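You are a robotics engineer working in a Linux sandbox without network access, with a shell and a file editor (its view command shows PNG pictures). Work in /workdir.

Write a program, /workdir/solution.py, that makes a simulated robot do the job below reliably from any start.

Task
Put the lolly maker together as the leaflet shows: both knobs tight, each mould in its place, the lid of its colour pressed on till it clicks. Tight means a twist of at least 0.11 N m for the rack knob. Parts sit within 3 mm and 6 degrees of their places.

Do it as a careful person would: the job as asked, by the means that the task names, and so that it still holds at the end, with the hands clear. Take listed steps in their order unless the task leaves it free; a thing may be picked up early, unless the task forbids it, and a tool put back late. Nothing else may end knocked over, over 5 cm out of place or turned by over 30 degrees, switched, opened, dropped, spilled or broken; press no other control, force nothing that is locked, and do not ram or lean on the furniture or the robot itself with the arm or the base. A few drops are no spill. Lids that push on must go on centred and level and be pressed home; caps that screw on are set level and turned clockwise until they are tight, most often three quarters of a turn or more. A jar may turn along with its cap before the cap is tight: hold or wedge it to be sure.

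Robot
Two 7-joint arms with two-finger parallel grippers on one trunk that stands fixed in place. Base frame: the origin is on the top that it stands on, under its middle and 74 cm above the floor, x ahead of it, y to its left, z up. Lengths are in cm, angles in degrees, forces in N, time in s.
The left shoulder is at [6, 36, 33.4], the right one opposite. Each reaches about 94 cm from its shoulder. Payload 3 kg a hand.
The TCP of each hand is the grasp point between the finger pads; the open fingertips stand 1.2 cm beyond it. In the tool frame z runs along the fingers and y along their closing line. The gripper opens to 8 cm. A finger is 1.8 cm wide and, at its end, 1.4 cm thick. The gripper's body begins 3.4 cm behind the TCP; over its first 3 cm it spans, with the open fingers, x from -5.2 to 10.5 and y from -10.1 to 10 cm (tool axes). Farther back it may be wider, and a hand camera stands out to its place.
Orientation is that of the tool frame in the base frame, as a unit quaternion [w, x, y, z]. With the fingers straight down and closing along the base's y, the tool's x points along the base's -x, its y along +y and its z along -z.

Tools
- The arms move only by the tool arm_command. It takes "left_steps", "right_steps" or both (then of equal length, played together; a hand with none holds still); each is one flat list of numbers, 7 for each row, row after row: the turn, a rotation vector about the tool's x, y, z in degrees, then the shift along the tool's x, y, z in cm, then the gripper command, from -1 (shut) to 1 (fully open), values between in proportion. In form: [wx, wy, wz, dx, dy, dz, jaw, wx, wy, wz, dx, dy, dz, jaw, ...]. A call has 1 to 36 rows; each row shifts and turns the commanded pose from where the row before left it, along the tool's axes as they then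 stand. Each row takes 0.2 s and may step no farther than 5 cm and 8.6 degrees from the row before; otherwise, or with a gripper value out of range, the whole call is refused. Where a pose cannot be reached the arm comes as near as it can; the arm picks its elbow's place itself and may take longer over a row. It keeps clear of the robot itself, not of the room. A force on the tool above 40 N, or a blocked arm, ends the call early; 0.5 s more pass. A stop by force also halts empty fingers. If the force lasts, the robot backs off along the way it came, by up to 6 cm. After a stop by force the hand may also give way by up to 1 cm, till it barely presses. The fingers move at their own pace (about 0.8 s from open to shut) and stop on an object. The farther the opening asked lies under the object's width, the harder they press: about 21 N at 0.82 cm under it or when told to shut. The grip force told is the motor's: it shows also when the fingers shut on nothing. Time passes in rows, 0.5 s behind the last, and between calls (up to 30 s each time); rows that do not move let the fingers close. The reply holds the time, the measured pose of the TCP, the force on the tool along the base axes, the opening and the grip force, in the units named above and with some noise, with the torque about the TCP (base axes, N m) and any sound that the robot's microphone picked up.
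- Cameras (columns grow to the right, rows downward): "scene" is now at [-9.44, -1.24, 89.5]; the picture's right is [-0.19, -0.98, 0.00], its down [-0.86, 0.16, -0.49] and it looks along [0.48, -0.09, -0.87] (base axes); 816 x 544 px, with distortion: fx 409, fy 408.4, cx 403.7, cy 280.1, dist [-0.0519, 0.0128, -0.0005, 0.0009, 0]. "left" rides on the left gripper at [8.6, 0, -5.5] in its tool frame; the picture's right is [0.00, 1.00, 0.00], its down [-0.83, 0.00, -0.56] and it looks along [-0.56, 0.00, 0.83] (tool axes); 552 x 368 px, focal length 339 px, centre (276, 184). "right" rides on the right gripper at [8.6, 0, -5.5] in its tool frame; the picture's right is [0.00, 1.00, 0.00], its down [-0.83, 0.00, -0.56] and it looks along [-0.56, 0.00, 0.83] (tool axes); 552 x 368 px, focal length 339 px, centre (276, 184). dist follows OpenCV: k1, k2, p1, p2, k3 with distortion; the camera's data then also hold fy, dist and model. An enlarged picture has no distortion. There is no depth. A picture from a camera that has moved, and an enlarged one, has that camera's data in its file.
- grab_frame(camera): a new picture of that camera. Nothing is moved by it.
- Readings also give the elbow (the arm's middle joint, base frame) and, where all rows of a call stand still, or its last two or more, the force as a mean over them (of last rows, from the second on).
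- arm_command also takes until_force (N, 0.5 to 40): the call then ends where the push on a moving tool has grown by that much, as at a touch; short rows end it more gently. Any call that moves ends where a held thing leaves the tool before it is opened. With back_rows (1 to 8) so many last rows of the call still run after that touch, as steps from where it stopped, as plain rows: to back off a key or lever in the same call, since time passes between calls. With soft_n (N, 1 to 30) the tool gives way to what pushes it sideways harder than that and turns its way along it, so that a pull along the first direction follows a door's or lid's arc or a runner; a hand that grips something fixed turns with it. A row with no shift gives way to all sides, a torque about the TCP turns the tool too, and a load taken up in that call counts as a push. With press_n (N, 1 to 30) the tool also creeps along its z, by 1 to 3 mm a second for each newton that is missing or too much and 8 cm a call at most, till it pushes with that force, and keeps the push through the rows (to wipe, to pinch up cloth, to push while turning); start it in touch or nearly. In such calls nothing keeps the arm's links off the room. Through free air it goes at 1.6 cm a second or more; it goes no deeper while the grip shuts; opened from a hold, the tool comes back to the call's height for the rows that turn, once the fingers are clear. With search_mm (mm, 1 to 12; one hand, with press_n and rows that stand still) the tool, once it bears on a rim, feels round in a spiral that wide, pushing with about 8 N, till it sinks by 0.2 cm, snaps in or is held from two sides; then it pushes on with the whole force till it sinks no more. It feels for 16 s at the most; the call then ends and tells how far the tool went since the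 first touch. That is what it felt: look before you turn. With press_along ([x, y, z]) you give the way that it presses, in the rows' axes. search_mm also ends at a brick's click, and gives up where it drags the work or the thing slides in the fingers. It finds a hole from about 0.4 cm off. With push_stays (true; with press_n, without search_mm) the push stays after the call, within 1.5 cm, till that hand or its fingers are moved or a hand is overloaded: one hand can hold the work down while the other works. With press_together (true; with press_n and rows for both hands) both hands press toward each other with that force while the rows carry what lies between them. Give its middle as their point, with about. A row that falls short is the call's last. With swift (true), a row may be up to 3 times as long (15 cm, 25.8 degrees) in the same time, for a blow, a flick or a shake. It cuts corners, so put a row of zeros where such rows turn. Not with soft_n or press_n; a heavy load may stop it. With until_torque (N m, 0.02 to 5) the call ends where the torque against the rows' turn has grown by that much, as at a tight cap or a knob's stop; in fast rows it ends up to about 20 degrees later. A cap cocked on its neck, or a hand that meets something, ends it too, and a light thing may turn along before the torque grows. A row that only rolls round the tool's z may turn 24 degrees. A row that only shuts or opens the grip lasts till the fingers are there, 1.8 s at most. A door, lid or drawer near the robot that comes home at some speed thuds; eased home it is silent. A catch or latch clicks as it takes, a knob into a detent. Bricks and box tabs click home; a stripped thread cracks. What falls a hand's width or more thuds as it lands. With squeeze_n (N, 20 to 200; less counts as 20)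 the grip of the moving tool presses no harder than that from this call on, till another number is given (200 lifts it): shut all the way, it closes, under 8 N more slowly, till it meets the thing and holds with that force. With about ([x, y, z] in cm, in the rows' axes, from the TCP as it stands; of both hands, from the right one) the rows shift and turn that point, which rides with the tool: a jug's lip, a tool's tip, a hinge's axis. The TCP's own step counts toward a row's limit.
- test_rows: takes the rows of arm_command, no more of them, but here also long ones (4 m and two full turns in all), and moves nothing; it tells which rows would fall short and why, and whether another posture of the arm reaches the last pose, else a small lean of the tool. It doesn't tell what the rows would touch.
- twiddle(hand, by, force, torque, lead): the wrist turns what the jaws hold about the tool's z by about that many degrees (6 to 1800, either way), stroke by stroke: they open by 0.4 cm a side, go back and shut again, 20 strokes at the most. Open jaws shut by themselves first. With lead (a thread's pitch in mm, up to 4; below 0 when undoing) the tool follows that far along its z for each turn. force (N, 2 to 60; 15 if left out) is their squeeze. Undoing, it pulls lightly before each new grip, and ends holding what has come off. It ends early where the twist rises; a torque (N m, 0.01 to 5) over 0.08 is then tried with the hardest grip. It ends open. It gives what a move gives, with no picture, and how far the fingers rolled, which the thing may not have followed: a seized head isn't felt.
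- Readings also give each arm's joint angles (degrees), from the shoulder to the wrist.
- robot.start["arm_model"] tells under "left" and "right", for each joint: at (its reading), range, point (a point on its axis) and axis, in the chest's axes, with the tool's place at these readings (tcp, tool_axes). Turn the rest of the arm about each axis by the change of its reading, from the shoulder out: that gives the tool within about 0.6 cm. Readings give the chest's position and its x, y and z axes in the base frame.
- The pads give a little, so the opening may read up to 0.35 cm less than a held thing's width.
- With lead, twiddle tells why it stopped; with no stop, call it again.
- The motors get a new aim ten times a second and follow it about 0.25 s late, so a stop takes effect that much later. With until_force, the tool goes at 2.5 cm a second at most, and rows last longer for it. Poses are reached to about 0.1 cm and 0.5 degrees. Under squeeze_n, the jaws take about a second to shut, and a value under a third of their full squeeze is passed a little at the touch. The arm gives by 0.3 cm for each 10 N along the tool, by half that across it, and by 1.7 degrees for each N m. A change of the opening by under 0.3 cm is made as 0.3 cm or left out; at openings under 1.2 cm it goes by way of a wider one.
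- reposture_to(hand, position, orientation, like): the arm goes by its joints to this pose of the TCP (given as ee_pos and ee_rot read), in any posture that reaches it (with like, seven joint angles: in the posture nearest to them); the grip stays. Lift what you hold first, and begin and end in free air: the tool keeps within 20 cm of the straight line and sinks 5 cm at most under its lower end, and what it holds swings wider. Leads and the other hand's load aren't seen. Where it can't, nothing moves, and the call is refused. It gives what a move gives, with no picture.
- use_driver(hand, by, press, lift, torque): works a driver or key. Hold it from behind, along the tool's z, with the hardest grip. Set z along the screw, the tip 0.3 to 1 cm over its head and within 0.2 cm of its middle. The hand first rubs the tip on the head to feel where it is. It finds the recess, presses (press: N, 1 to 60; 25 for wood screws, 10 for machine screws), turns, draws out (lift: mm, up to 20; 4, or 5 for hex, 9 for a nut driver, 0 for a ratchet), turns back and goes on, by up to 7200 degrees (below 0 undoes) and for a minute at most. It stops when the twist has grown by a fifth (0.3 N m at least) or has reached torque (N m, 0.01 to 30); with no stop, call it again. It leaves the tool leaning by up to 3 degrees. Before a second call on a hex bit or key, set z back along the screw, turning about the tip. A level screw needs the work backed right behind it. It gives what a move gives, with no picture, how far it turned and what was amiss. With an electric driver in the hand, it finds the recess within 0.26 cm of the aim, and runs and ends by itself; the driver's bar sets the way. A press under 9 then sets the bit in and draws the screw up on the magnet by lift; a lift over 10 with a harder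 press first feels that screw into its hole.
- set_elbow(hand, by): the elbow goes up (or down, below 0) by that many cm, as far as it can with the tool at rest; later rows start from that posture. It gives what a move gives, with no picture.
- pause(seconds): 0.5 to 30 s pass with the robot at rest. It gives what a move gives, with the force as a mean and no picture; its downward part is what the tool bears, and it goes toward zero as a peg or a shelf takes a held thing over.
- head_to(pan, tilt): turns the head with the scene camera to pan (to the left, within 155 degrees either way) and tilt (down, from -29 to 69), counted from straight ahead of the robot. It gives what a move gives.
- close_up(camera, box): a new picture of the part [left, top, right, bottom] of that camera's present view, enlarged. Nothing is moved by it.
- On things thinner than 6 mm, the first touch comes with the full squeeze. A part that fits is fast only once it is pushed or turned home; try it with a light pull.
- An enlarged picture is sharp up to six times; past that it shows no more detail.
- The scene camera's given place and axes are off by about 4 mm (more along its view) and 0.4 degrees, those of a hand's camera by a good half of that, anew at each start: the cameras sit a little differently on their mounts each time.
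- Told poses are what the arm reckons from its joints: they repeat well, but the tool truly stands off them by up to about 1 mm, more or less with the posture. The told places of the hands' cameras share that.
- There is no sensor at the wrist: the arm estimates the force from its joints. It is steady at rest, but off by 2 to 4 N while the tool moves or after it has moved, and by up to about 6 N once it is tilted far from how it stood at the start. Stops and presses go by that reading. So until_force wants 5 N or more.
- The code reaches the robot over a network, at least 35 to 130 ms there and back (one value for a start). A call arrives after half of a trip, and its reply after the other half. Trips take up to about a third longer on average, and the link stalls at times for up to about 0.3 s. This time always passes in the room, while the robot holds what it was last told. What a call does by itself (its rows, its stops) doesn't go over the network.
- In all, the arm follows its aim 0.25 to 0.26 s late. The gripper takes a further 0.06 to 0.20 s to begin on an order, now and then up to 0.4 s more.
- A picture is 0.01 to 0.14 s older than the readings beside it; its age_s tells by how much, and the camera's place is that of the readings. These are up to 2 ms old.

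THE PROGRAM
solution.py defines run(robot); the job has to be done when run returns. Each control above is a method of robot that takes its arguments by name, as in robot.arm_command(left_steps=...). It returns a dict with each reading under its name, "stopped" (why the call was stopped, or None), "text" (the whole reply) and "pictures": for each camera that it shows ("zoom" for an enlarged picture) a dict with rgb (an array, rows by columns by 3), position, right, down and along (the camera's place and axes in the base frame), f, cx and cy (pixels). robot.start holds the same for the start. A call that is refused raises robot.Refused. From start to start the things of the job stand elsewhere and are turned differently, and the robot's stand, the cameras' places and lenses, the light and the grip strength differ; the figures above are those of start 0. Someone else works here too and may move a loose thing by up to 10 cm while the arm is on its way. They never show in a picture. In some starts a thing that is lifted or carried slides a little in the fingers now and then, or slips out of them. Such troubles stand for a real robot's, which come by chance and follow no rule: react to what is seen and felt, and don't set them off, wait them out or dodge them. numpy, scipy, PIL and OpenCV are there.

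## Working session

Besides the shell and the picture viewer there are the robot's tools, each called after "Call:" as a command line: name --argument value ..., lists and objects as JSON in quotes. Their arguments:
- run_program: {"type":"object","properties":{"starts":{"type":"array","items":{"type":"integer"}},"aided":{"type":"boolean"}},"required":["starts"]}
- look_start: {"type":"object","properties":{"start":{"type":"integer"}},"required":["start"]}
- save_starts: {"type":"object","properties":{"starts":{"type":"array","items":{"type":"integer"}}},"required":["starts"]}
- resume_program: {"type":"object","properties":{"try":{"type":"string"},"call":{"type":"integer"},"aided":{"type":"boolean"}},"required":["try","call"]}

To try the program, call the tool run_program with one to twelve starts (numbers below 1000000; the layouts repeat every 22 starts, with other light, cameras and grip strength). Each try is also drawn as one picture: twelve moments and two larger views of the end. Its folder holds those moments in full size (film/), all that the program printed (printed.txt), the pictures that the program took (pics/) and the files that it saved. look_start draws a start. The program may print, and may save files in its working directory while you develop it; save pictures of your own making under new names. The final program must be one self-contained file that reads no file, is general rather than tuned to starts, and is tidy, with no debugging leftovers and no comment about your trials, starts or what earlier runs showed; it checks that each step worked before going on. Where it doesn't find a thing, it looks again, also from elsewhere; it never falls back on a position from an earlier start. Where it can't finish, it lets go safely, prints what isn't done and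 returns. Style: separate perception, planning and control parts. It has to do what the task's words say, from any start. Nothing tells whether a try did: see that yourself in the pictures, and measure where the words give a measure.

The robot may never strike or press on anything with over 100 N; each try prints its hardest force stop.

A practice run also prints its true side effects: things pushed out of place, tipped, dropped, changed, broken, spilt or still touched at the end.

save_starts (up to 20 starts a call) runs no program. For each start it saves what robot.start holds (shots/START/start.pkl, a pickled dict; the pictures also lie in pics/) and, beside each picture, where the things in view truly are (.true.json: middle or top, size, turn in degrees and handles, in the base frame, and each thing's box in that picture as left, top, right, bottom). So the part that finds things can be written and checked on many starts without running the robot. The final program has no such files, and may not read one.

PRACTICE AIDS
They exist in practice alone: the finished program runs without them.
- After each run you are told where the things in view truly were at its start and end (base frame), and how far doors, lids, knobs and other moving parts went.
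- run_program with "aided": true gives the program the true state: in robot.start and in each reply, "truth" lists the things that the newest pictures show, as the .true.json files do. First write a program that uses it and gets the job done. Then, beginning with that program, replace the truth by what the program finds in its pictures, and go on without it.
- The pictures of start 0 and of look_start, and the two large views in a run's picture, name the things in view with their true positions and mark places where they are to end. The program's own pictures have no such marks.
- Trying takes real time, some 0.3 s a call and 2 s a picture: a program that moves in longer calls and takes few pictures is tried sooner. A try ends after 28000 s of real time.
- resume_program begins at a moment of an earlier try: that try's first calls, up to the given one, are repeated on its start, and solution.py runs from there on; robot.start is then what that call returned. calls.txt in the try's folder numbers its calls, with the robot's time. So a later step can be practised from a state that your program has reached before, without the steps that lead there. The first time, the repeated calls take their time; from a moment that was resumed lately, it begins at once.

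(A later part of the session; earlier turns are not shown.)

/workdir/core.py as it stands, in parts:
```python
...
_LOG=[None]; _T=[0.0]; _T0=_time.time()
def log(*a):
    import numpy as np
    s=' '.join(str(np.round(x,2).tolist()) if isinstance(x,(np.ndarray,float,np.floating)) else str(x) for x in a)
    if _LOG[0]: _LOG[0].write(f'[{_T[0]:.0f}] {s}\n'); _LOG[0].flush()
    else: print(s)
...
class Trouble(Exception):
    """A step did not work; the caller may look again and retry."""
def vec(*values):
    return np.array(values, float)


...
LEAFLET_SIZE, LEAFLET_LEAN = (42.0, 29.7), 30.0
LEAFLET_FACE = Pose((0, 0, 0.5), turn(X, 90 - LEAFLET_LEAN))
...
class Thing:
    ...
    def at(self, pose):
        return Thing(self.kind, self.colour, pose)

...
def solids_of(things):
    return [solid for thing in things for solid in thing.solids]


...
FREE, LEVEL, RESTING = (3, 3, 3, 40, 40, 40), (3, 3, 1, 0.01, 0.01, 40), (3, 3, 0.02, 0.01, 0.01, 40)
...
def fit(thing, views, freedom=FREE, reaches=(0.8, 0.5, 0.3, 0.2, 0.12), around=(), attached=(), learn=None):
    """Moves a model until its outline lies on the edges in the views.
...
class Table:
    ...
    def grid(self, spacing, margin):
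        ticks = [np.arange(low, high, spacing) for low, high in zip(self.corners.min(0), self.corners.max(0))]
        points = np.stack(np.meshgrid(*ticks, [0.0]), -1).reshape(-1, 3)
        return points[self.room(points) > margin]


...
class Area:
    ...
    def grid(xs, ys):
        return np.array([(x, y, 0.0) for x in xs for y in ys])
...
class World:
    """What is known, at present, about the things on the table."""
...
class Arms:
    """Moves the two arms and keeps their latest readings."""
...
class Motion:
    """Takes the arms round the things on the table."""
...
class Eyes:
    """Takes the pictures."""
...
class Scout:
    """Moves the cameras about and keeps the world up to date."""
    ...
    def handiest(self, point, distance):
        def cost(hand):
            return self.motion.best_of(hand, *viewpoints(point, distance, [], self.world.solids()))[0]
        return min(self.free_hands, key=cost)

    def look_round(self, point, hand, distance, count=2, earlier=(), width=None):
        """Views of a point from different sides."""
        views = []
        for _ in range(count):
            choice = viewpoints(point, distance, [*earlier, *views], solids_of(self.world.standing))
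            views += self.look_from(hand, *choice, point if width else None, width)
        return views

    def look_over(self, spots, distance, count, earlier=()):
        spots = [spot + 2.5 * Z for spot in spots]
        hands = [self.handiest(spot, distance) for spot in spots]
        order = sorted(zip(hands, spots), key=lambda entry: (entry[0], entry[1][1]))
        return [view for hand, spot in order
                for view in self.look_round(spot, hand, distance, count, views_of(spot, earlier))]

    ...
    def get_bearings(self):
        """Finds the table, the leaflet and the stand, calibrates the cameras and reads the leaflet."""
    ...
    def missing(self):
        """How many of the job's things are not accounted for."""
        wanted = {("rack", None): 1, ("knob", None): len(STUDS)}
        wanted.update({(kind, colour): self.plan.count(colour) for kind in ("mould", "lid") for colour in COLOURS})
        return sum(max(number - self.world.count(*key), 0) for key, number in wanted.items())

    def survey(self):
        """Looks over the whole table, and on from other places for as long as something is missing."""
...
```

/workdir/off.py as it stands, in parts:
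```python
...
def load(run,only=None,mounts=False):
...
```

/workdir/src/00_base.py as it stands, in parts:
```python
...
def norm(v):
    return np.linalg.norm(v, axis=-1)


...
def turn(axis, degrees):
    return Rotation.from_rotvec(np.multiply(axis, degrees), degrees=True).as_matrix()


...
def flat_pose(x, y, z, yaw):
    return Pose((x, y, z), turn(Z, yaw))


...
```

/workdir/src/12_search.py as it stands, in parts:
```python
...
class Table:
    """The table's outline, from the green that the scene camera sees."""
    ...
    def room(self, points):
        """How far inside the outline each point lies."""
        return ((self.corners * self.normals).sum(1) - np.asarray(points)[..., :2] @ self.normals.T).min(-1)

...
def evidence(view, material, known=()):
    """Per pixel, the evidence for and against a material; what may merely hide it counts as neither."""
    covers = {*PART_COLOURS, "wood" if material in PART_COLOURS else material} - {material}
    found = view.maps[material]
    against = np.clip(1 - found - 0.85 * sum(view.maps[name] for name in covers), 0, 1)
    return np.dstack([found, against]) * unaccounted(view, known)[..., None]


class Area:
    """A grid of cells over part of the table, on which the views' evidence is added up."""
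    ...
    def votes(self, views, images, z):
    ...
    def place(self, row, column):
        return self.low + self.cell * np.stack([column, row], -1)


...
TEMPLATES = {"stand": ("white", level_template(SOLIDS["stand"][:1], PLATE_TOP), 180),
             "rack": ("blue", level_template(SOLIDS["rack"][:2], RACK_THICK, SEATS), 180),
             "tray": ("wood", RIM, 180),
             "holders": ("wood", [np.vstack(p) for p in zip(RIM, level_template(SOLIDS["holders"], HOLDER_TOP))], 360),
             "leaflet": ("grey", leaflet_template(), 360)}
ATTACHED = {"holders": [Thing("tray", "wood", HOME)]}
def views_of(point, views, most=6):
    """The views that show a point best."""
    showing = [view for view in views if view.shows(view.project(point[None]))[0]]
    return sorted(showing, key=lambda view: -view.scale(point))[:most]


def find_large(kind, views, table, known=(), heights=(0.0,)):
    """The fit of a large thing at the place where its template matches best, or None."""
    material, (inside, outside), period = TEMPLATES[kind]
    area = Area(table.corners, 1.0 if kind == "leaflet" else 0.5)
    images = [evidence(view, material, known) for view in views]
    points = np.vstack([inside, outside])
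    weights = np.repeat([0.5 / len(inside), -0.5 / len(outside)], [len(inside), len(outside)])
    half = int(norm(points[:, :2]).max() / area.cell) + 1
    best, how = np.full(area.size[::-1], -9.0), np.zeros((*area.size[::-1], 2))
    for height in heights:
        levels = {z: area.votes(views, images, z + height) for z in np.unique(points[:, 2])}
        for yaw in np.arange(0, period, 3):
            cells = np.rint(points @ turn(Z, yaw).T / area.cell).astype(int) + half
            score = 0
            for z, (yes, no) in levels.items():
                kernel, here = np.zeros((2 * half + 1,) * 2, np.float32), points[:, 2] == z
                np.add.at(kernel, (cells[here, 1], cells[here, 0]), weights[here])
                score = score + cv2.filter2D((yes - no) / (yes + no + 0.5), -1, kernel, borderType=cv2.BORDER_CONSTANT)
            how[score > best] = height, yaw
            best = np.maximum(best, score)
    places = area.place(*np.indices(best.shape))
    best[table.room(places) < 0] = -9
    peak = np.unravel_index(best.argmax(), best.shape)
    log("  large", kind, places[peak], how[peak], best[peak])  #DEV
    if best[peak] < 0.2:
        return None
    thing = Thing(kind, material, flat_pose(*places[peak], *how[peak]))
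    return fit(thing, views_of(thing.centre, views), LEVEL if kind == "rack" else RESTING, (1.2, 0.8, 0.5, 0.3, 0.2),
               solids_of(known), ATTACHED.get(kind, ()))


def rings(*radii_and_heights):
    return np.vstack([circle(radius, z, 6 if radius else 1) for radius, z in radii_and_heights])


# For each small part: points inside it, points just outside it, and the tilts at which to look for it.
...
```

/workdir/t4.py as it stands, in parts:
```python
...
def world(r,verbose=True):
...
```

```bash
cd /workdir && cat src/20_kin.py src/30_control.py src/32_motion.py src/35_eyes.py
```

```text
# ======================================================================
# Planning: kinematics, clearance and paths
# ======================================================================

class Chain:
    """Kinematics and outline of one arm, on batches of joint angles."""

    EASY = vec(0, 0, 0, 115, 0, 65, -20)

    def __init__(self, model, chest):
        self.at = vec(*model["at"])
        self.low, self.high = np.array(model["range"], float).T
        self.axes = unit(np.array(model["axis"], float))
        self.points = np.array(model["point"], float) + chest
        self.tool = Pose(vec(*model["tcp"]) + chest, Rotation.from_matrix(np.transpose(model["tool_axes"])).as_matrix())
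        self.cross = np.array([np.cross(np.eye(3), a) for a in self.axes])
        self.shoulder = self.points[0]
        self.link, self.centres, self.radii = map(np.array, zip(*self._outline()))

    def _outline(self):
        """Balls that cover the arm, as (link, centre, radius)."""
        p, a = self.points, self.axes
        forearm = a[4] * np.sign(a[4] @ (p[4] - p[3]))
        below_elbow = p[4] - forearm * ((p[4] - p[3]) @ forearm)
        runs = [(0, p[0] * (1, 1, 0) + 5 * Z, p[0] - 12 * Z, 4, 7.5),
                (1, p[1] - 6 * a[1], p[1] + 6 * a[1], 3, 7.0),
                (2, p[1] + 0.3 * (p[2] - p[1]), p[2] + 0.2 * (p[1] - p[2]), 4, 6.8),
                (3, p[3] - 5.5 * a[3], p[3] + 5.5 * a[3], 3, 6.5),
                (4, below_elbow + 3 * forearm, below_elbow + 17 * forearm, 4, 6.5),
                (5, p[4] - 15 * forearm + 4 * a[5], p[4] + 7 * a[5], 4, 5.5),
                (5, p[4] - 15 * forearm, p[4], 3, 5.3),
                (6, self.tool((0, 0, -23)), self.tool((0, 0, -15)), 3, 5.0),
                (7, self.tool((0, -7, -9.5)), self.tool((0, 7, -9.5)), 4, 4.0),
                (7, self.tool((0, -8.3, -5.3)), self.tool((0, 8.3, -5.3)), 6, 2.9),
                (7, self.tool((-3.8, 0, -6.3)), self.tool((8.9, 0, -6.8)), 2, 2.5),
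                (7, self.tool((0, -4.8, -0.7)), self.tool((0, 4.8, -0.7)), 5, 2.1)]
        return [(link, centre, radius) for link, start, end, count, radius in runs
                for centre in np.linspace(start, end, count)]

    def _motions(self, q):
        """How each link has moved from the model's posture: rotations and shifts."""
        angle = np.radians(np.atleast_2d(q) - self.at)[:, :, None, None]
        own = np.eye(3) + np.sin(angle) * self.cross + (1 - np.cos(angle)) * (self.cross @ self.cross)
        rots, shifts = [np.broadcast_to(np.eye(3), own[:, 0].shape)], [np.zeros((len(own), 3))]
        for i in range(7):
            rots.append(rots[i] @ own[:, i])
            shifts.append(shifts[i] + (rots[i] - rots[i + 1]) @ self.points[i])
        return np.stack(rots, 1), np.stack(shifts, 1)

    def tools(self, q):
        rots, shifts = self._motions(q)
        return rots[:, 7] @ self.tool.p + shifts[:, 7], rots[:, 7] @ self.tool.R

    def pose(self, q):
        p, rot = self.tools(q)
        return Pose(p[0], rot[0])

    def balls(self, q):
        rots, shifts = self._motions(q)
        return np.einsum("nbij,bj->nbi", rots[:, self.link], self.centres) + shifts[:, self.link]

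    def margin(self, q):
        """Degrees to the nearest joint limit, or to the stretched elbow."""
        return np.minimum(np.minimum(q - self.low, self.high - q).min(-1), q[..., 3] - 30)

    def solve(self, p, rot, q, rounds=40, relax=0.25):
        """Inverse kinematics from the seeds q; spare freedom goes into staying off the limits."""
        q = np.array(q, float)
        low, high = self.low + 1.5, self.high - 1.5
        low[3] = 31.0
        for k in range(rounds + 1):
            rots, shifts = self._motions(q)
            tcp = rots[:, 7] @ self.tool.p + shifts[:, 7]
            twist = Rotation.from_matrix(rot @ np.swapaxes(rots[:, 7] @ self.tool.R, 1, 2)).as_rotvec()
            error = np.hstack([(p - tcp) / 30, twist])
            if k == rounds:
                return q, (norm(error[:, :3]) < 0.002) & (norm(twist) < 0.005)
            axes = np.einsum("njab,jb->nja", rots[:, :7], self.axes)
            points = np.einsum("njab,jb->nja", rots[:, :7], self.points) + shifts[:, :7]
            jac = np.concatenate([np.cross(axes, tcp[:, None] - points) / 30, axes], 2)
            room = np.minimum(q - low, high - q)
            give = np.clip(room / 6, 0.15, 1)[:, :, None]
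            push = (np.exp((low - q) / 12) - np.exp((q - high) / 12)) + np.radians(self.EASY - q) * 0.08
            push *= relax * (k < rounds - 6)
            wanted = error - np.einsum("nja,nj->na", jac, push)
            normal = np.swapaxes(jac, 1, 2) @ (give * jac) + 4e-4 * np.eye(6)
            step = (give * jac @ np.linalg.solve(normal, wanted[..., None]))[..., 0] + push
            step /= np.maximum(1, np.abs(step).max(1, keepdims=True) / 0.45)
            q = np.clip(q + np.degrees(step), low, high)

    def seeds(self, p, rot, now):
        """Starting postures for the inverse kinematics, several for each tool pose."""
        wrist = p - 20.7 * rot[:, :, 2] - self.shoulder
        bearing = np.degrees(np.arctan2(wrist[:, 1], wrist[:, 0])) * self.axes[0][2]
        seeds = [np.tile(now, (len(p), 1))]
        for roll, bend in ((-160, 0), (-45, 0), (70, 0), (-45, 60), (-45, -60)):
            seed = np.tile(vec(0, 0, bend, 115, 0, 65, roll), (len(p), 1))
            seed[:, 0] = bearing - bend
            seeds.append(seed)
        return np.stack(seeds, 1)


MAST = [Cone(axis_pose((0, 0, 0), Z), 0, 6.0, 8, 6.0), Cone(axis_pose((0, 0, 0), unit(vec(-0.15, 0, 1))), 0, 5.0, 95, 5.0)]


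class Space:
    """What one arm has to keep clear of while the other one stands still."""

    def __init__(self, chain, solids, other_chain, other_q, load=None):
        self.chain, self.solids = chain, list(solids) + MAST
        self.other, self.other_radii = other_chain.balls(other_q)[0], other_chain.radii
        self.load = np.zeros((0, 4)) if load is None else load
        self.moving = chain.link >= 2
        self.outer, self.inner = chain.link >= 5, chain.link <= 2

    def clearance(self, q, hand=True):
        """The least room (cm) round the arm in each posture; hand=False leaves the gripper to a finer check."""
        chain = self.chain
        balls = chain.balls(q)
        own = self._apart(balls[:, self.outer], chain.radii[self.outer], balls[:, self.inner], chain.radii[self.inner])
        other = self._apart(balls[:, self.moving], chain.radii[self.moving], self.other[None], self.other_radii)
        chosen = self.moving & (hand | (chain.link < 7))
        balls, radii = balls[:, chosen], chain.radii[chosen]
        if hand and len(self.load):
            p, rot = chain.tools(q)
            balls = np.concatenate([balls, p[:, None] + self.load[:, :3] @ np.swapaxes(rot, 1, 2)], 1)
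            radii = np.concatenate([radii, self.load[:, 3]])
        room = (np.minimum(distance_to(self.solids, balls), balls[..., 2]) - radii).min(1)
        return np.minimum(room, np.minimum(own + 1.5, other))

    @staticmethod
    def _apart(a, a_radii, b, b_radii):
        square = (a * a).sum(-1)[:, :, None] + (b * b).sum(-1)[:, None] - 2 * a @ np.swapaxes(b, 1, 2)
        return (np.sqrt(np.maximum(square, 0)) - a_radii[:, None] - b_radii).min((1, 2))

    def postures(self, poses, now, hand=True):
        """For each tool pose the best posture and its cost (infinite where there is none)."""
        chain = self.chain
        p, rot = np.array([pose.p for pose in poses]), np.array([pose.R for pose in poses])
        seeds = chain.seeds(p, rot, now)
        each = seeds.shape[1]
        q, solved = chain.solve(np.repeat(p, each, 0), np.repeat(rot, each, 0), seeds.reshape(-1, 7))
        cost = np.full(len(q), np.inf)
        if solved.any():
            cost[solved] = self.cost(q[solved], now, hand)
        best = cost.reshape(-1, each).argmin(1) + np.arange(len(poses)) * each
        return q[best], cost[best]

    def cost(self, q, now, hand=True):
        room, margin = self.clearance(q, hand), self.chain.margin(q)
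        cost = (12 / (margin + 1) + 3 / np.maximum(room, 0.1) + np.abs(q - now) @ vec(1, 1, 1, 1, 1, 1, 0.6) / 400
                + np.maximum(np.abs(q[:, [2, 4]]) - 60, 0).sum(1) / 100)
        return np.where((room > 1.0) & (margin > 2.5), cost, np.inf)

    def follow(self, q, poses):
        """The postures that carry on from q through the tool poses, or None if the arm cannot follow."""
        trail = []
        for pose in poses:
            after, solved = self.chain.solve(pose.p[None], pose.R[None], q[None], rounds=14, relax=0.03)
            if not solved[0] or np.abs(after[0] - q).max() > 30:
                return None
            q = after[0]
            trail.append(q)
        return np.array(trail)

    def path(self, start, goal, wanted=2.5):
        """Waypoints from one posture to another, or None."""
        ends = self.clearance(np.array([start, goal])) - 0.2

        def is_free(a, b):
            steps = np.linspace(a, b, int(np.abs(b - a).max() / 2.5) + 2)
            eased = [end + np.abs(steps - q).max(1) / 12 for end, q in zip(ends, (start, goal))]
            return (self.clearance(steps) >= np.minimum(wanted, np.minimum(*eased))).all()

        if is_free(start, goal):
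            return [goal]
        route = self._over(start, goal, is_free) or self._explore(start, goal, is_free)
        if route is None:
            return None
        short = [route[0]]
        while len(route) > 1:
            route = route[max(k for k in range(1, len(route)) if k == 1 or is_free(route[0], route[k])):]
            short.append(route[0])
        return short[1:]

    def _over(self, start, goal, is_free):
        """Tries the plain detours: up, across and down."""
        def raised(q, by):
            pose = self.chain.pose(q)
            return self.chain.solve(pose.p[None] + by * Z, pose.R[None], q[None], rounds=14, relax=0.03)[0][0]

        middle = (start + goal) / 2
        for by in (4, 8, 14, 22):
            for vias in ([raised(middle, by)], [raised(start, by), raised(goal, by)],
                         [raised(start, by), raised(middle, by), raised(goal, by)]):
                route = [start, *vias, goal]
                if all(is_free(a, b) for a, b in itertools.pairwise(route)):
                    return route
        return None

    def _explore(self, start, goal, is_free):
        """Grows a tree of free moves from both ends until they meet."""
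        random = np.random.default_rng(0)
        low = np.maximum(np.minimum(start, goal) - 45, self.chain.low + 4)
        high = np.minimum(np.maximum(start, goal) + 45, self.chain.high - 4)
        trees = [[[start]], [[goal]]]
        for k in range(800):
            grown, waiting = trees[k % 2], trees[1 - k % 2]
            aim = random.uniform(low, high)
            branch = min(grown, key=lambda b: norm(b[-1] - aim))
            new = branch[-1] + unit(aim - branch[-1]) * min(45, norm(aim - branch[-1]))
            if is_free(branch[-1], new):
                grown.append(branch + [new])
                facing = min(waiting, key=lambda b: norm(b[-1] - new))
                if is_free(new, facing[-1]):
                    return (grown[-1] + facing[::-1])[::1 if k % 2 == 0 else -1]
        return None


def balls_round(thing):
    """Balls (x, y, z, radius) that cover a held thing."""
    if thing.kind == "rack":
        balls = [(x, y, 0.4, 1.4) for x in np.linspace(-7.5, 7.5, 7) for y in np.linspace(-4.5, 4.5, 5)]
        balls += [(*stud, 0.4, 1.5) for stud in STUDS]
    else:
        balls = [(0, 0, z, radius) for z, radius in {"mould": ((1, 1.7), (3.3, 1.8), (5.6, 2.0)), "knob": ((0.75, 1.5),),
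                                                     "lid": ((-4.2, 0.8), (-2.5, 0.8), (0.2, 2.1), (2.6, 1.1))}[thing.kind]]
    balls = np.array(balls, float)
    return np.column_stack([thing.pose(balls[:, :3]), balls[:, 3]])


def viewing(target, heading, elevation, distance):
    """The tool pose at which the hand's camera looks down on the target from that distance."""
    rot = pointing_down(heading, elevation - 90 + CAMERA_PITCH)
    return Pose(target - direction(heading, 90 + elevation) * distance - rot @ CAMERA_AT, rot)


def viewpoints(target, distance, earlier, solids):
    """Tool poses for a look at the target, and a cost for each: clear lines unlike the earlier ones are cheap."""
    ways = [(heading, elevation) for heading in range(0, 360, 30) for elevation in (48, 60, 72, 86)]
    poses = [viewing(target, heading, elevation, distance) for heading, elevation in ways]
    costs = []
    for pose, (_, elevation) in zip(poses, ways):
        eye = pose(CAMERA_AT)
        apart = min([angle_between(eye - target, view.pose.p - target) for view in earlier], default=90)
        costs.append(abs(elevation - 64) / 15 + max(50 - apart, 0) / 8
                     + 8 * hidden_by(solids, target + circle(0.8, 0.5, 4), eye).mean())
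    return poses, np.array(costs)


# ======================================================================
# Control
# ======================================================================

def other_hand(hand):
    return HANDS[1 - HANDS.index(hand)]


class Arms:
    """Moves the two arms and keeps their latest readings."""

    def __init__(self, robot):
        self.robot, self.reply = robot, robot.start
        chest = vec(*robot.start["chest position"])
        self.chains = {hand: Chain(robot.start["arm_model"][hand], chest) for hand in HANDS}
        self.jaw = {hand: self.gap(hand) / 4 - 1 for hand in HANDS}

    def pose(self, hand):
        w, x, y, z = self.reply[f"{hand}_ee_rot"]
        return Pose(self.reply[f"{hand}_ee_pos"], Rotation.from_quat((x, y, z, w)).as_matrix())

    def joints(self, hand):
        return vec(*self.reply[f"{hand}_joint angles"])

    def gap(self, hand):
        return self.reply[f"{hand}_finger_gap"]

    def force(self, hand):
        return vec(*self.reply[f"{hand}_contact_force"])

    def call(self, name, **arguments):
        """Runs one control and returns why it stopped early, if it did."""
        try:
            reply = getattr(self.robot, name)(**arguments)
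        except self.robot.Refused as refusal:
            raise Trouble(f"{name} was refused: {refusal}") from None
        self.reply = reply
        _T[0] = reply["t"]; _extra = {k: v for k, v in reply.items() if k not in self.robot.start and not any(w in k for w in ("joints allow", "truth", "mean", "stopped"))}  #DEV
        if reply["stopped"] or _extra: log("   ", name, "STOP" if reply["stopped"] else "", (reply["stopped"] or "").split(";")[0], _extra or "")  #DEV
        return reply["stopped"]

    def rows_to(self, hand, goal, step, start=None, turn_step=6.0):
        """Rows along the straight line from the start, or the present pose, to the goal."""
        start = start or self.pose(hand)
        whole_turn, whole_shift = rotvec(start.R.T @ goal.R), goal.p - start.p
        count = int(max(1, np.ceil(norm(whole_shift) / step), np.ceil(norm(whole_turn) / turn_step)))
        return [[*(whole_turn / count), *(whole_shift / count @ start.R @ turn(whole_turn, k / count)), self.jaw[hand]]
                for k in range(count)]

    def still_rows(self, hand, count):
        return [[0, 0, 0, 0, 0, 0, self.jaw[hand]]] * count

    def rest(self, hand):
        return self.play(hand, self.still_rows(hand, 1))

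    def play(self, hand, rows, **options):
        for first in range(0, len(rows), 36):
            steps = [float(value) for row in rows[first:first + 36] for value in row]
            stopped = self.call("arm_command", **{f"{hand}_steps": steps}, **options)
            if stopped:
                return stopped
        return None

    def move(self, hand, goal, step=2.0, **options):
        return self.play(hand, self.rows_to(hand, goal, step), **options)

    def trace(self, hand, poses, step=2.0):
        legs = itertools.pairwise([self.pose(hand), *poses])
        return self.play(hand, [row for start, goal in legs for row in self.rows_to(hand, goal, step, start)])

    def settle(self, hand, goal, within=0.04, degrees=0.2):
        """Trims the pose with small moves until it is the goal."""
        for _ in range(4):
            pose = self.pose(hand)
            if norm(goal.p - pose.p) < within and norm(rotvec(pose.R.T @ goal.R)) < degrees:
                break
            self.play(hand, self.rows_to(hand, goal, 1.0) + self.still_rows(hand, 1))

    def falls_short(self, hand, goal):
        """Why the robot could not move straight to the goal, or None."""
        steps = [float(value) for row in self.rows_to(hand, goal, 2.0)[:36] for value in row]
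        return self.robot.test_rows(**{f"{hand}_steps": steps}).get(f"{hand} hand would fall short")

    def set_gap(self, hand, gap):
        self.jaw[hand] = float(np.clip(gap / 4 - 1, -1, 1))
        self.rest(hand)

    def take_posture(self, hand, q):
        """Goes by the joints, in pieces short enough to keep to the straight way between two postures."""
        chain, start = self.chains[hand], self.joints(hand)
        pieces = int(np.max(np.abs(q - start) / (35, 30, 45, 35, 60, 45, 120))) + 1
        for before, via in itertools.pairwise(np.linspace(start, q, pieces + 1)):
            pose = chain.pose(via)
            x, y, z, w = Rotation.from_matrix(pose.R).as_quat().tolist()
            try:
                stopped = self.call("reposture_to", hand=hand, position=pose.p.tolist(), orientation=[w, x, y, z],
                                    like=via.tolist())
            except Trouble:
                log("    reposture refused", self.joints(hand), via)  #DEV
                stopped = self.trace(hand, [chain.pose(step) for step in np.linspace(before, via, 4)[1:]])
            if np.abs(self.joints(hand) - via).max() > 15: log("    posture differs", via, self.joints(hand))  #DEV
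            if stopped:
                return stopped
        return None


class Motion:
    """Takes the arms round the things on the table."""

    PARKED = vec(-30, -15, 0, 105, 0, 88, -20)

    def __init__(self, arms, world):
        self.arms, self.world = arms, world

    def space(self, hand, other_q=None, load=None):
        """The room for one arm, with the other one where it is or at other_q."""
        other, chains = other_hand(hand), self.arms.chains
        load = load or self.world.held.get(hand)
        return Space(chains[hand], self.world.solids(), chains[other],
                     self.arms.joints(other) if other_q is None else other_q, load and balls_round(load))

    def free_space(self, hand):
        """The room for one arm once the other one is parked."""
        return self.space(hand, self.PARKED)

    def go(self, hand, q):
        """Moves one arm to a posture."""
        arms = self.arms
        goal = arms.chains[hand].pose(q)
        for _ in range(3):
            path = self.space(hand).path(arms.joints(hand), q)
            if path is None:
                raise Trouble(f"the {hand} arm finds no way")
            stopped = next(filter(None, (arms.take_posture(hand, via) for via in path)), None)
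            if hand in self.world.held and arms.gap(hand) < EMPTY:
                raise Trouble(f"the {self.world.held[hand]} slipped out of the {hand} hand")
            if stopped and "force" in stopped:
                raise Trouble(f"the {hand} arm met something on its way")
            pose = arms.pose(hand)
            if norm(pose.p - goal.p) < 0.7 and norm(rotvec(pose.R.T @ goal.R)) < 3:
                return
        raise Trouble(f"the {hand} arm does not arrive")

    def park(self, hand):
        if np.abs(self.arms.joints(hand) - self.PARKED).max() > 8:
            self.go(hand, self.PARKED)

    def go_alone(self, hand, q):
        self.park(other_hand(hand))
        self.go(hand, q)

    def best_of(self, hand, poses, extra=0.0):
        """The cost, index and posture of the easiest of the tool poses."""
        q, cost = self.free_space(hand).postures(poses, self.arms.joints(hand))
        cost = cost + extra
        return cost.min(), cost.argmin(), q[cost.argmin()]


class Eyes:
    """Takes the pictures."""

    def __init__(self, arms):
        self.arms = arms
        self.cameras = {name: Camera(name, 0.6 if name == "scene" else 0.25) for name in ("scene", *HANDS)}

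    def look(self, name, at=None, width=None):
        """A view from a camera; with at and width, enlarged to show that many cm round that point."""
        robot = self.arms.robot
        if at is None:
            picture = robot.grab_frame(camera=name)["pictures"][name]
        else:
            picture = robot.close_up(camera=name, box=self._box(name, at, width))["pictures"]["zoom"]
        view = View(picture, self.cameras[name])
        mask = (self.arms.gap(name) if name in HANDS else None, *self._robot_balls(name))
        view.mask_robot(*mask)
        _keep(view, picture, name, mask)  #DEV
        return view

    def _box(self, name, at, width):
        lens = self.arms.robot.start["pictures"][name]
        eye = self.arms.pose(name) @ CAMERA_IN_TOOL if name in HANDS else told_pose(lens)
        size, point = vec(*lens["rgb"].shape[1::-1]), eye.local(at)
        scale = lens["f"] / max(point[2], 1.0)
        half = size / 2 * np.clip(scale * width / size[0], 1 / 6, 1)
        middle = np.clip(vec(lens["cx"], lens["cy"]) + scale * point[:2], half, size - half)
        return [*map(float, middle - half), *map(float, middle + half)]

    def _robot_balls(self, name):
        centres, radii = [mast.pose((0, 0, z)) for mast in MAST[1:] for z in range(0, 80, 4)], [4.5] * 20
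        for hand, chain in self.arms.chains.items():
            shown = chain.link < (4 if hand == name else 8)
            centres += list(chain.balls(self.arms.joints(hand))[0, shown])
            radii += list(chain.radii[shown])
        return centres, radii
```

```bash
cd /workdir && cat src/40_scout.py; cat build.py devhead.py off.py t4.py
```

```text
# ======================================================================
# The job: looking round
# ======================================================================

class Scout:
    """Moves the cameras about and keeps the world up to date."""

    def __init__(self, eyes, motion):
        self.eyes, self.motion, self.world = eyes, motion, motion.world
        self.plan = None

    @property
    def free_hands(self):
        return [hand for hand in HANDS if hand not in self.world.held]

    def look_from(self, hand, poses, extra=0.0, at=None, width=None):
        """A view from the easiest of the tool poses, as a list that is empty if none can be reached."""
        cost, _, q = self.motion.best_of(hand, poses, extra)
        if not np.isfinite(cost):
            return []
        self.motion.go_alone(hand, q)
        self.motion.arms.rest(hand)
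        return [self.eyes.look(hand, at, width)]

    def handiest(self, point, distance):
        def cost(hand):
            return self.motion.best_of(hand, *viewpoints(point, distance, [], self.world.solids()))[0]
        return min(self.free_hands, key=cost)

    def look_round(self, point, hand, distance, count=2, earlier=(), width=None):
        """Views of a point from different sides."""
        views = []
        for _ in range(count):
            choice = viewpoints(point, distance, [*earlier, *views], solids_of(self.world.standing))
            views += self.look_from(hand, *choice, point if width else None, width)
        return views

    def look_over(self, spots, distance, count, earlier=()):
        spots = [spot + 2.5 * Z for spot in spots]
        hands = [self.handiest(spot, distance) for spot in spots]
        order = sorted(zip(hands, spots), key=lambda entry: (entry[0], entry[1][1]))
        return [view for hand, spot in order
                for view in self.look_round(spot, hand, distance, count, views_of(spot, earlier))]

    def overview(self):
        for hand in HANDS:
            self.motion.park(hand)
        return self.eyes.look("scene")

    def get_bearings(self):
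        """Finds the table, the leaflet and the stand, calibrates the cameras and reads the leaflet."""
        world = self.world
        _TAG[0] = "wide"  #DEV
        views = [self.overview()]
        world.table = Table(views[0])
        for spacing in (None, 30):
            if spacing:
                views += self.look_over(world.table.grid(spacing, 8), 52, 1)
            leaflet = find_large("leaflet", views, world.table)
            stand = leaflet and find_large("stand", views, world.table, [leaflet.thing])
            if stand and stand.good and leaflet.support > 0.35:
                break
        if not stand:
            raise Trouble("the leaflet or the stand is not to be found")
        log("leaflet", leaflet.thing.pose.p, leaflet.thing.pose.yaw, leaflet.support, "stand", stand.thing.pose.p, stand.thing.pose.yaw, stand.support)  #DEV
        world.leaflet, world.stand, world.unseen = leaflet.thing, stand.thing, HOLDER_TOP + 4.2
        _TAG[0] = "cal"  #DEV
        views = self.calibrate("left") + self.calibrate("right")
        _TAG[0] = "leaflet"  #DEV
        self.find_front(views)
        self.read_leaflet()

    def calibrate(self, hand):
        """Learns how a hand's camera sits on its mount, from views of the stand on several sides."""
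        world, camera = self.world, self.eyes.cameras[hand]
        for _ in range(3):
            middle, yaw = world.stand.pose.p, world.stand.pose.yaw
            views = []
            for heading, elevation, distance, aside in ((45, 56, 28, 9), (45, 56, 28, -9), (110, 50, 28, 0),
                                                        (200, 80, 36, 0), (290, 54, 27, 0)):
                poses = [viewing(middle + aside * direction(yaw + 135), yaw + heading + more, elevation, distance + farther)
                         for more in (0, -20, 20) for farther in (0, 4, 8)]
                views += self.look_from(hand, poses, np.arange(len(poses)) * 0.7, middle, 36)
            camera.mount = Pose()
            found = fit(world.stand, views, (3, 3, 0.05, 0.05, 0.05, 40), (1.2, 0.8, 0.5, 0.3, 0.2, 0.12, 0.1), learn=camera)
            log("calibrated", hand, len(views), found.thing.pose.p, found.thing.pose.yaw, found.support, camera.mount.p, rotvec(camera.mount.R))  #DEV
            if found.support > 0.8 and len(views) > 3:
                world.stand, camera.slack = Thing("stand", "white", flat_pose(*found.thing.pose.p[:2], 0, found.thing.pose.yaw)), 0.07
                return views
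            camera.mount = Pose()
            self.find_stand([self.overview()])
        return views

    def find_stand(self, views):
        """Finds the stand anew, wherever it has got to; its front is taken to face much as before."""
        world = self.world
        has_rack = any(thing.kind == "rack" for thing in world.mounted)
        found = find_large("rack" if has_rack else "stand", views, world.table, [world.leaflet], (POST_TOP * has_rack,))
        if found:
            pose, before = found.thing.pose, world.stand.pose.yaw
            world.stand = world.stand.at(flat_pose(*pose.p[:2], 0, before + (pose.yaw - before + 90) % 180 - 90))

    def find_front(self, views):
        """Turns the stand's frame so that its front, the side with the blue stripe, faces along -y."""
        world = self.world
        side = stripe_side(world.stand, views)
        for hand, heading in itertools.product(HANDS, (90, 270)):
            if side:
                break
            middle, yaw = world.stand.pose.p, world.stand.pose.yaw
            views += self.look_from(hand, [viewing(middle, yaw + heading, 38, d) for d in (28, 34, 40)], 0.0, middle, 28)
            side = stripe_side(world.stand, views)
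        if not side:
            side = -np.sign(world.leaflet.pose.R[:, 1] @ world.stand.pose.R[:, 1])
            print("The stand's stripe does not show; its front is taken to face the way the leaflet does.")
        if side > 0:
            world.stand = world.stand.at(world.stand.pose @ flat_pose(0, 0, 0, 180))

    def read_leaflet(self):
        world = self.world
        left, right, bottom, top = PLAN_PANEL
        for hand, distance in itertools.product(HANDS[::-1], (36, 46)):
            panel = (world.leaflet.pose @ LEAFLET_FACE)(((left + right) / 2, (bottom + top) / 2, 0))
            ways = [(aside, elevation) for aside in (0, -25, 25) for elevation in (45, 55, 65)]
            poses = [viewing(panel, world.leaflet.pose.yaw + 90 + aside, elevation, distance) for aside, elevation in ways]
            for view in self.look_from(hand, poses, np.arange(len(ways)) * 0.2):
                found = fit(world.leaflet, [view], (1, 1, 0.02, 0.01, 0.01, 2), (1.2, 0.8, 0.5, 0.3))
                self.plan = read_plan(self.eyes.look(hand, panel, 24), found.thing)
                log("plan", self.plan, found.support, found.thing.pose.p, found.thing.pose.yaw)  #DEV
                if self.plan:
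                    return
        raise Trouble("the leaflet cannot be read")

    def missing(self):
        """How many of the job's things are not accounted for."""
        wanted = {("rack", None): 1, ("knob", None): len(STUDS)}
        wanted.update({(kind, colour): self.plan.count(colour) for kind in ("mould", "lid") for colour in COLOURS})
        return sum(max(number - self.world.count(*key), 0) for key, number in wanted.items())

    def survey(self):
        """Looks over the whole table, and on from other places for as long as something is missing."""
        world = self.world
        _TAG[0] = "wide"  #DEV
        wide = self.overview()
        places = np.vstack([coloured_places(wide, world.table, [world.leaflet]), world.stand.pose.p])
        _TAG[0] = "survey"  #DEV
        scene = self.eyes.look("scene", (places.min(0) + places.max(0)) / 2, 1.1 * norm(np.ptp(places, axis=0)) + 20)
        world.unseen = HOLDER_TOP + 4.2
        views = [scene] + self.look_over(spots_covering(places, 12), 32, 2)
        self.take_stock(views)
        for sweep in (False, True):
            if self.missing():
                known = world.standing + world.loose
                places = np.vstack([coloured_places(view, world.table, known) for view in views])
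                spots = world.table.grid(24, 4) if sweep else spots_covering(places, 10)[:6]
                log("missing", self.missing(), "sweep", sweep, np.array(spots))  #DEV
                views += self.look_over(spots, 40 if sweep else 28, 1 if sweep else 2, views)
                self.take_stock(views)
        world.unseen = 0.0

    def take_stock(self, views):
        """Renews the world from views of the whole table; the first view is the scene camera's."""
        world, scene = self.world, self.eyes.cameras["scene"]
        self.find_stand(views)
        if scene.slack > 0.3:
            fit(world.stand, views[:1], (0.03,) * 6, learn=scene)
            scene.slack = 0.25
        if not world.fixtures:
            for kind in ("holders", "tray"):
                found = find_large(kind, views, world.table, [world.leaflet, *world.fixtures])
                if found:
                    world.fixtures += [found.thing, *(other.at(found.thing.pose) for other in ATTACHED.get(kind, ()))]
        remembered, world.loose = [thing for thing in world.loose if thing.kind != "rack"], []
        if not world.count("rack"):
            found = find_large("rack", views, world.table, [world.leaflet], (0.0, 1.8, POST_TOP))
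            if found:
                world.loose.append(fit(found.thing, views_of(found.thing.centre, views), (1, 1, 1, 5, 5, 5)).thing)
        world.loose += find_parts(views, world.table.corners, world.table, world.standing + world.loose, remembered)
        for t in world.fixtures + world.loose: log("  stock", t, t.centre, "tilt", t.pose.tilt, "head", heading_of(t.pose.axis) if t.pose.tilt > 10 else t.pose.yaw)  #DEV
#!/usr/bin/env python3
# build.py [dev-suffix-file | final]
import sys,glob,re
src=''.join(open(f).read() for f in sorted(glob.glob('/workdir/src/*.py')))
if len(sys.argv)>1 and sys.argv[1]=='final':
    src=''.join(l for l in src.splitlines(True) if '#DEV' not in l)
    open('/workdir/solution.py','w').write(src)
else:
    src=open('/workdir/devhead.py').read()+src
    open('/workdir/core.py','w').write(src)
    if len(sys.argv)>1: open('/workdir/solution.py','w').write(src+open(sys.argv[1]).read())
import time as _time, pickle as _pickle
_LOG=[None]; _T=[0.0]; _T0=_time.time()
def log(*a):
    import numpy as np
    s=' '.join(str(np.round(x,2).tolist()) if isinstance(x,(np.ndarray,float,np.floating)) else str(x) for x in a)
    if _LOG[0]: _LOG[0].write(f'[{_T[0]:.0f}] {s}\n'); _LOG[0].flush()
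    else: print(s)
_N=[0]; _TAG=['']; _TRUTH=[None]
def _keep(view,picture,name,mask):
    import os,cv2
    os.makedirs('k',exist_ok=True); view.n=_N[0]; _N[0]+=1
    p={k:v for k,v in picture.items() if k!='rgb'}
    p.update(cam=name,mask=mask,tag=_TAG[0],t=_T[0],mount=(view.camera.mount.p,view.camera.mount.R),tint=view.camera.tint,png=cv2.imencode('.png',picture['rgb'])[1])
    _pickle.dump(p,open(f'k/{view.n:03d}.pkl','wb'))
_VERB=[0]
from core import *
import pickle,glob,time
np.set_printoptions(linewidth=200,suppress=True,precision=2)
def load(run,only=None,mounts=False):
    import os
    cams={'scene':Camera('scene',.6),'left':Camera('left',.25),'right':Camera('right',.25)}; V=[]
    for n,f in enumerate(sorted(glob.glob(run+'/k/*.pkl'))):
        if only is not None and n not in only: continue
        p=pickle.load(open(f,'rb')); p['rgb']=cv2.imdecode(p['png'],1); c=cams[p['cam']]
        if mounts: c.mount=Pose(*p['mount']); c.tint=p['tint']; c.slack=.05 if norm(c.mount.p)>0 else c.slack
        v=View(p,c); v.mask_robot(*p['mask']); v.tag,v.n,v.t=p['tag'],n,p['t']; V.append(v)
    return (pickle.load(open(run+'/truth.pkl','rb')) if os.path.exists(run+'/truth.pkl') else None),V,cams
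def pic(v,gain=1.3): return np.clip(v.rgb*255*gain,0,255).astype(np.uint8)
def draw(view,things,gain=1.3):
    im=np.clip(view.rgb*255*gain,0,255).astype(np.uint8).copy()
    for t in things:
        P,n=outline(t,view)
        for u,v in view.project(P):
            if 0<=u<im.shape[1]-1 and 0<=v<im.shape[0]-1: im[int(round(v)),int(round(u))]=(255,255,255) if t.kind not in('stand','leaflet') else (255,0,255)
    return im
def classes(v):
    m=v.maps; c=lambda k,col:m[k][...,None]*np.array(col)
    im=c('red',(255,0,0))+c('yellow',(255,255,0))+c('green',(0,255,0))+c('blue',(0,80,255))+c('wood',(120,70,30))+c('table',(30,70,60))+c('white',(200,200,200))+c('slate',(90,0,110))
    return (np.clip(im,0,255)*v.open[...,None]).astype(np.uint8)
def save(name,ims,cols=3,sc=1):
    ims=[cv2.resize(i,(int(552*sc),int(368*sc)),interpolation=cv2.INTER_AREA) for i in ims]
    while len(ims)%cols: ims.append(ims[0]*0)
    cv2.imwrite(name,np.vstack([np.hstack(ims[i:i+cols]) for i in range(0,len(ims),cols)])[...,::-1])
from off import *
import sys,core
def cmp(T,parts):
    out=[]; used=set()
    for t in T[2:]:
        c=vec(*t['centre']); k=[p for p in parts if p.kind in t['name'] and (p.colour in t['name'] or p.kind=='knob')]
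        p=min(k,key=lambda p:norm(p.centre-c),default=None)
        if p is None or norm(p.centre-c)>.45 or abs(p.pose.tilt-t['tilt'])>6: out.append(f"BAD {t['name']} {c} T{t['tilt']} got {p and p.centre} {p and round(p.pose.tilt)}")
        if p is not None and norm(p.centre-c)<3: used.add(p)
    return out+[f'EXTRA {p} {p.centre} {p.pose.tilt:.0f}' for p in parts if p not in used]
def world(r,verbose=True):
    T,V,cams=load(r); t0=time.time()
    table=Table(V[0]); sv=[v for v in V if v.tag=='survey']
    big=[]
    for kind,n,hs in (('leaflet',1,(0,)),('stand',1,(0,)),('rack',1,(1.8,)),('holders',1,(0,)),('tray',2,(0,))):
        for f in find_large(kind,sv+[V[0]]*(kind=='leaflet'),table,n,hs):
            big.append(f.thing)
            if verbose: print(kind,f.thing.pose.p,round(f.thing.pose.yaw,1),'sup %.2f'%f.support,end=' | ')
    S=big[1]; t1=time.time()
    for h in HANDS:
        vs=[v for v in V if v.tag=='cal' and v.camera.name==h]
        if len(vs)>3: f=fit(S,vs,(3,3,.1,.05,.05,40),(.8,.5,.3,.2,.12,.1,.1),learn=cams[h]); cams[h].slack=.08; S=f.thing
    big[1]=S
    fit(S,[sv[0]],(.03,)*3+(.03,)*3,learn=cams['scene']); cams['scene'].slack=.25
    parts=find_parts(sv,table.corners,table,big)
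    if verbose: print('\n',r,'time %.1f %.1f'%(t1-t0,time.time()-t1),*cmp(T,parts),sep='\n  ')
    return T,V,table,big,parts
if __name__=='__main__':
    core.log=lambda *a:None if a[0]=='  large' else print(*a)
    core._VERB[0]=len(sys.argv)==2
    ims=[]
    for r in sys.argv[1:]:
        T,V,table,big,parts=world(f'runs/019_start{r}')
        ims+=[draw(v,big+parts) for v in V[1:4]]
    save('v/a.png',ims[:6],3,.9)
```

```bash
cd /workdir && python - <<'E'
import re
p='src/12_search.py'; s=open(p).read()
a=s.index('def find_large('); b=s.index('def rings(')
s=s[:a]+'''def find_large(kind, views, table, known=(), heights=(0.0,)):
    """The best fit of a large thing, from the places where its template matches best; or None."""
    material, (inside, outside), period = TEMPLATES[kind]
    area = Area(table.corners, 1.0 if kind == "leaflet" else 0.5)
    images = [evidence(view, material, known) for view in views]
    points = np.vstack([inside, outside])
    weights = np.repeat([0.5 / len(inside), -0.5 / len(outside)], [len(inside), len(outside)])
    half = int(norm(points[:, :2]).max() / area.cell) + 1
    places = area.place(*np.indices(area.size[::-1]))
    on_table, peaks = table.room(places) > 0, []
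    for height in heights:
        levels = {z: area.votes(views, images, z + height) for z in np.unique(points[:, 2])}
        for yaw in np.arange(0, period, 3):
            cells = np.rint(points @ turn(Z, yaw).T / area.cell).astype(int) + half
            score = 0
            for z, (yes, no) in levels.items():
                kernel, here = np.zeros((2 * half + 1,) * 2, np.float32), points[:, 2] == z
                np.add.at(kernel, (cells[here, 1], cells[here, 0]), weights[here])
                score = score + cv2.filter2D((yes - no) / (yes + no + 0.5), -1, kernel, borderType=cv2.BORDER_CONSTANT)
            peak = np.unravel_index((score * on_table).argmax(), score.shape)
            peaks.append((score[peak], flat_pose(*places[peak], height, yaw)))
    fits, least = [], max(0.2, 0.7 * max(score for score, _ in peaks))
    while peaks and len(fits) < 4:
        score, pose = max(peaks, key=lambda peak: peak[0])
        if score < least:
            break
        peaks = [(s, p) for s, p in peaks if norm(p.p - pose.p) > 5 or abs((p.yaw - pose.yaw + 45) % period - 45) > 15]
        found = fit(Thing(kind, material, pose), views_of(pose.p, views), LEVEL if kind == "rack" else RESTING,
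                    (1.2, 0.8, 0.5, 0.3, 0.2), solids_of(known), ATTACHED.get(kind, ()))
        fits.append((score + found.support, found))
        log("  large", kind, pose.p, pose.yaw, score, "->", found.thing.pose.p, found.thing.pose.yaw, found.support, found.seen)  #DEV
    return max(fits, key=lambda entry: entry[0])[1] if fits else None


'''+s[b:]
open(p,'w').write(s)
E
./build.py; cat t5.py; python - <<'E'
from off import *
for r in (22,25,26,30,35,36):
    T,V,cams=load(f'runs/019_start{r}')
    table=Table(V[0]); print(r,[v.tag for v in V][:14], T[0]['name'] if T else None)
    find_large('leaflet',[V[0]],table)
E
```

```text
from off import *
import core; core.log=lambda *a:None
for r in ('22','25','26','30','35','36'):
    T,V,c=load(f'runs/019_start{r}'); table=Table(V[0]); sv=[v for v in V if v.tag=='survey']
    lv=[v for v in V if v.tag=='leaflet'][0]
    L=find_large('leaflet',[V[0],lv],table)
    f=fit(L.thing,[lv],(1,1,.02,.01,.01,2),(1.2,.8,.5,.3))
    L1=fit(L.thing,V[:1],RESTING,(1.2,.8,.5,.3,.2))
    print(r,'L',L.thing.pose.p,round(L.thing.pose.yaw,1),'%.2f'%L.support,'scene only %.2f'%L1.support,'L2',f.thing.pose.p,'%.2f'%f.support,read_plan(lv,f.thing))
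22 ['wide', 'survey', 'survey', 'survey', 'survey', 'survey', 'survey', 'leaflet', 'cal', 'cal', 'cal', 'cal', 'cal', 'look1'] lolly stand
  large leaflet [16.35, 29.07, 0.0] -129.0 0.41999998688697815 -> [14.75, 28.62, 0.0] -126.24 0.38 0.84
  large leaflet [32.35, 19.07, 0.0] 54.0 0.38999998569488525 -> [32.32, 19.81, 0.0] 53.6 0.71 0.94
  large leaflet [36.35, 27.07, 0.0] 60.0 0.3100000023841858 -> [36.14, 26.5, -0.0] 58.54 0.27 0.9
  large leaflet [14.35, 29.07, 0.0] -114.0 0.3100000023841858 -> [14.28, 29.88, -0.0] -115.41 0.08 0.82
25 ['wide', 'survey', 'survey', 'survey', 'survey', 'survey', 'survey', 'survey', 'survey', 'survey', 'survey', 'survey', 'leaflet', 'cal'] lolly stand
  large leaflet [26.57, 12.09, 0.0] 30.0 0.5299999713897705 -> [27.31, 12.81, -0.0] 30.37 0.77 0.99
  large leaflet [14.57, 28.09, 0.0] -150.0 0.4300000071525574 -> [15.8, 28.47, 0.0] -149.74 0.52 0.92
26 ['wide', 'survey', 'survey', 'survey', 'survey', 'survey', 'survey', 'survey', 'survey', 'survey', 'leaflet', 'cal', 'cal', 'cal'] lolly stand
  large leaflet [16.22, 30.34, 0.0] -141.0 0.4300000071525574 -> [14.35, 30.44, 0.0] -140.75 0.75 0.91
  large leaflet [25.22, 14.34, 0.0] 36.0 0.41999998688697815 -> [27.15, 15.24, -0.0] 39.15 0.75 0.94
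  large leaflet [26.22, 38.34, 0.0] -147.0 0.3100000023841858 -> [26.07, 38.07, -0.0] -144.99 0.19 1.0
  large leaflet [31.22, 19.34, 0.0] 45.0 0.3100000023841858 -> [26.42, 15.84, 0.0] 39.56 0.8 0.94
30 ['wide', 'survey', 'survey', 'survey', 'survey', 'survey', 'survey', 'survey', 'survey', 'survey', 'leaflet', 'cal', 'cal', 'cal'] lolly stand
  large leaflet [21.61, 31.14, 0.0] -129.0 0.4300000071525574 -> [21.26, 32.28, 0.0] -128.47 0.55 1.0
  large leaflet [35.61, 19.14, 0.0] 51.0 0.4000000059604645 -> [36.11, 20.3, 0.0] 51.56 0.71 1.0
  large leaflet [41.61, 28.14, 0.0] 57.0 0.33000001311302185 -> [38.71, 23.47, -0.0] 53.96 0.35 1.0
35 ['wide', 'survey', 'survey', 'survey', 'survey', 'survey', 'survey', 'survey', 'leaflet', 'cal', 'cal', 'cal', 'cal', 'cal'] lolly stand
  large leaflet [19.09, 25.02, 0.0] -132.0 0.4300000071525574 -> [17.93, 25.23, -0.0] -131.92 0.54 0.97
  large leaflet [33.09, 13.02, 0.0] 48.0 0.4099999964237213 -> [31.87, 12.7, 0.0] 48.33 0.73 0.99
  large leaflet [38.09, 20.02, 0.0] 54.0 0.33000001311302185 -> [38.42, 19.74, 0.0] 48.96 0.41 1.0
  large leaflet [26.09, 13.02, 0.0] 30.0 0.33000001311302185 -> [26.81, 13.44, -0.0] 32.07 0.15 0.92
36 ['wide', 'survey', 'survey', 'survey', 'survey', 'survey', 'survey', 'survey', 'survey', 'survey', 'survey', 'survey', 'leaflet', 'cal'] lolly stand
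  large leaflet [30.26, 13.67, 0.0] 30.0 0.5099999904632568 -> [29.64, 13.82, 0.0] 31.91 0.74 1.0
  large leaflet [20.26, 29.67, 0.0] -147.0 0.4399999976158142 -> [19.99, 30.06, 0.0] -148.27 0.64 1.0
```

```bash
cd /workdir && python - <<'E'
p='src/40_scout.py'; s=open(p).read()
a=s.index('        for spacing in (None, 30):'); b=s.index('        log("leaflet"')
s=s[:a]+'''        guess = find_large("leaflet", views, world.table)
        if guess:
            middle = (guess.thing.pose @ LEAFLET_FACE)((0, LEAFLET_SIZE[1] / 2, 0))
            views += self.look_round(middle, self.handiest(middle, 50), 50)
        for spacing in (None, 30):
            if spacing:
                views += self.look_over(world.table.grid(spacing, 8), 52, 1)
            leaflet = find_large("leaflet", views, world.table)
            stand = leaflet and find_large("stand", views, world.table, [leaflet.thing])
            if stand and stand.good and leaflet.support > 0.35:
                break
        if not stand:
            raise Trouble("the leaflet or the stand is not to be found")
'''+s[b:]
open(p,'w').write(s)
E
cat > devtail.py <<'E'


def _cmp(T,parts):
    out=[]; used=set()
    for t in T:
        if not any(k in t['name'] for k in ('mould','lid','knob')) or 'rack' in t['name'].split()[-1]: continue
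        c=vec(*t['centre']); k=[p for p in parts if p.kind in t['name'] and (p.colour in t['name'] or p.kind=='knob')]
        p=min(k,key=lambda p:norm(p.centre-c),default=None)
        if p is None or norm(p.centre-c)>.45 or abs(p.pose.tilt-t['tilt'])>6: out.append(f"BAD {t['name']} {np.round(c,1)} T{t['tilt']} got {p and np.round(p.centre,1)} {p and round(p.pose.tilt)}")
        if p is not None and norm(p.centre-c)<3: used.add(p)
    return out+[f'EXTRA {p} {np.round(p.centre,1)} {p.pose.tilt:.0f}' for p in parts if p not in used and p.kind!='rack']
E
cat > d4.py <<'E'


def run(robot):
    import traceback
    _LOG[0]=open('log.txt','w'); T=robot.start.get('truth'); _pickle.dump(T,open('truth.pkl','wb'))
    arms=Arms(robot); world=World(); scout=Scout(Eyes(arms),Motion(arms,world))
    try:
        scout.get_bearings(); t1=_T[0]
        scout.survey()
        S=T[0]; print('t',round(t1),round(_T[0]),'real',round(_time.time()-_T0),'stand err',np.round(world.stand.pose.p[:2]-S['centre'][:2],2),round(world.stand.pose.yaw-S['yaw'],2),''.join(c[0] for c in scout.plan),'missing',scout.missing())
        for l in _cmp(T,world.loose): print(l)
    except Exception: print(traceback.format_exc()[-600:])
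E
sed -i "s#open('/workdir/core.py','w').write(src)#src+=open('/workdir/devtail.py').read(); open('/workdir/core.py','w').write(src)#" build.py; ./build.py d4.py; python -c "
import pickle;T=pickle.load(open('runs/019_start22/truth.pkl','rb'));print(T[0]);print(T[1]);print([t['name'] for t in T])"; cat mt.py | head -20; ls runs/019_start22
```

```text
{'name': 'lolly stand', 'centre': [46.5, 0.3, 3.0], 'size': [25.0, 11.6, 6.0], 'yaw': 40.0, 'tilt': 0, 'foot_top_z': [0.0, 6.0]}
{'name': 'mould rack', 'centre': [22.3, -17.3, 2.2], 'size': [24.2, 10.8, 0.8], 'yaw': 45.0, 'tilt': 0, 'foot_top_z': [1.8, 2.6]}
['lolly stand', 'mould rack', 'red lolly mould', 'yellow lolly mould', 'green lolly mould', 'green lolly mould', 'red lolly mould', 'yellow lolly mould', 'rack knob', 'rack knob', 'red lolly lid', 'yellow lolly lid', 'green lolly lid', 'green lolly lid', 'red lolly lid', 'yellow lolly lid']
#!/usr/bin/env python3
# montage: mt.py out cols scale files...
import sys,cv2,numpy as np,os
out,cols,sc=sys.argv[1],int(sys.argv[2]),float(sys.argv[3])
ims=[]
for f in sys.argv[4:]:
    im=cv2.imread(f); im=cv2.resize(im,(int(552*sc),int(368*sc)),interpolation=cv2.INTER_AREA if im.shape[1]>552*sc else cv2.INTER_CUBIC)
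    cv2.putText(im,os.path.basename(f)[:-4],(3,14),0,.45,(0,255,255),1); ims.append(im)
while len(ims)%cols: ims.append(ims[0]*0)
cv2.imwrite(out,np.vstack([np.hstack(ims[i:i+cols]) for i in range(0,len(ims),cols)]))
calls.txt
film
film.png
k
log.txt
pics
printed.txt
solution.py
truth.pkl
```

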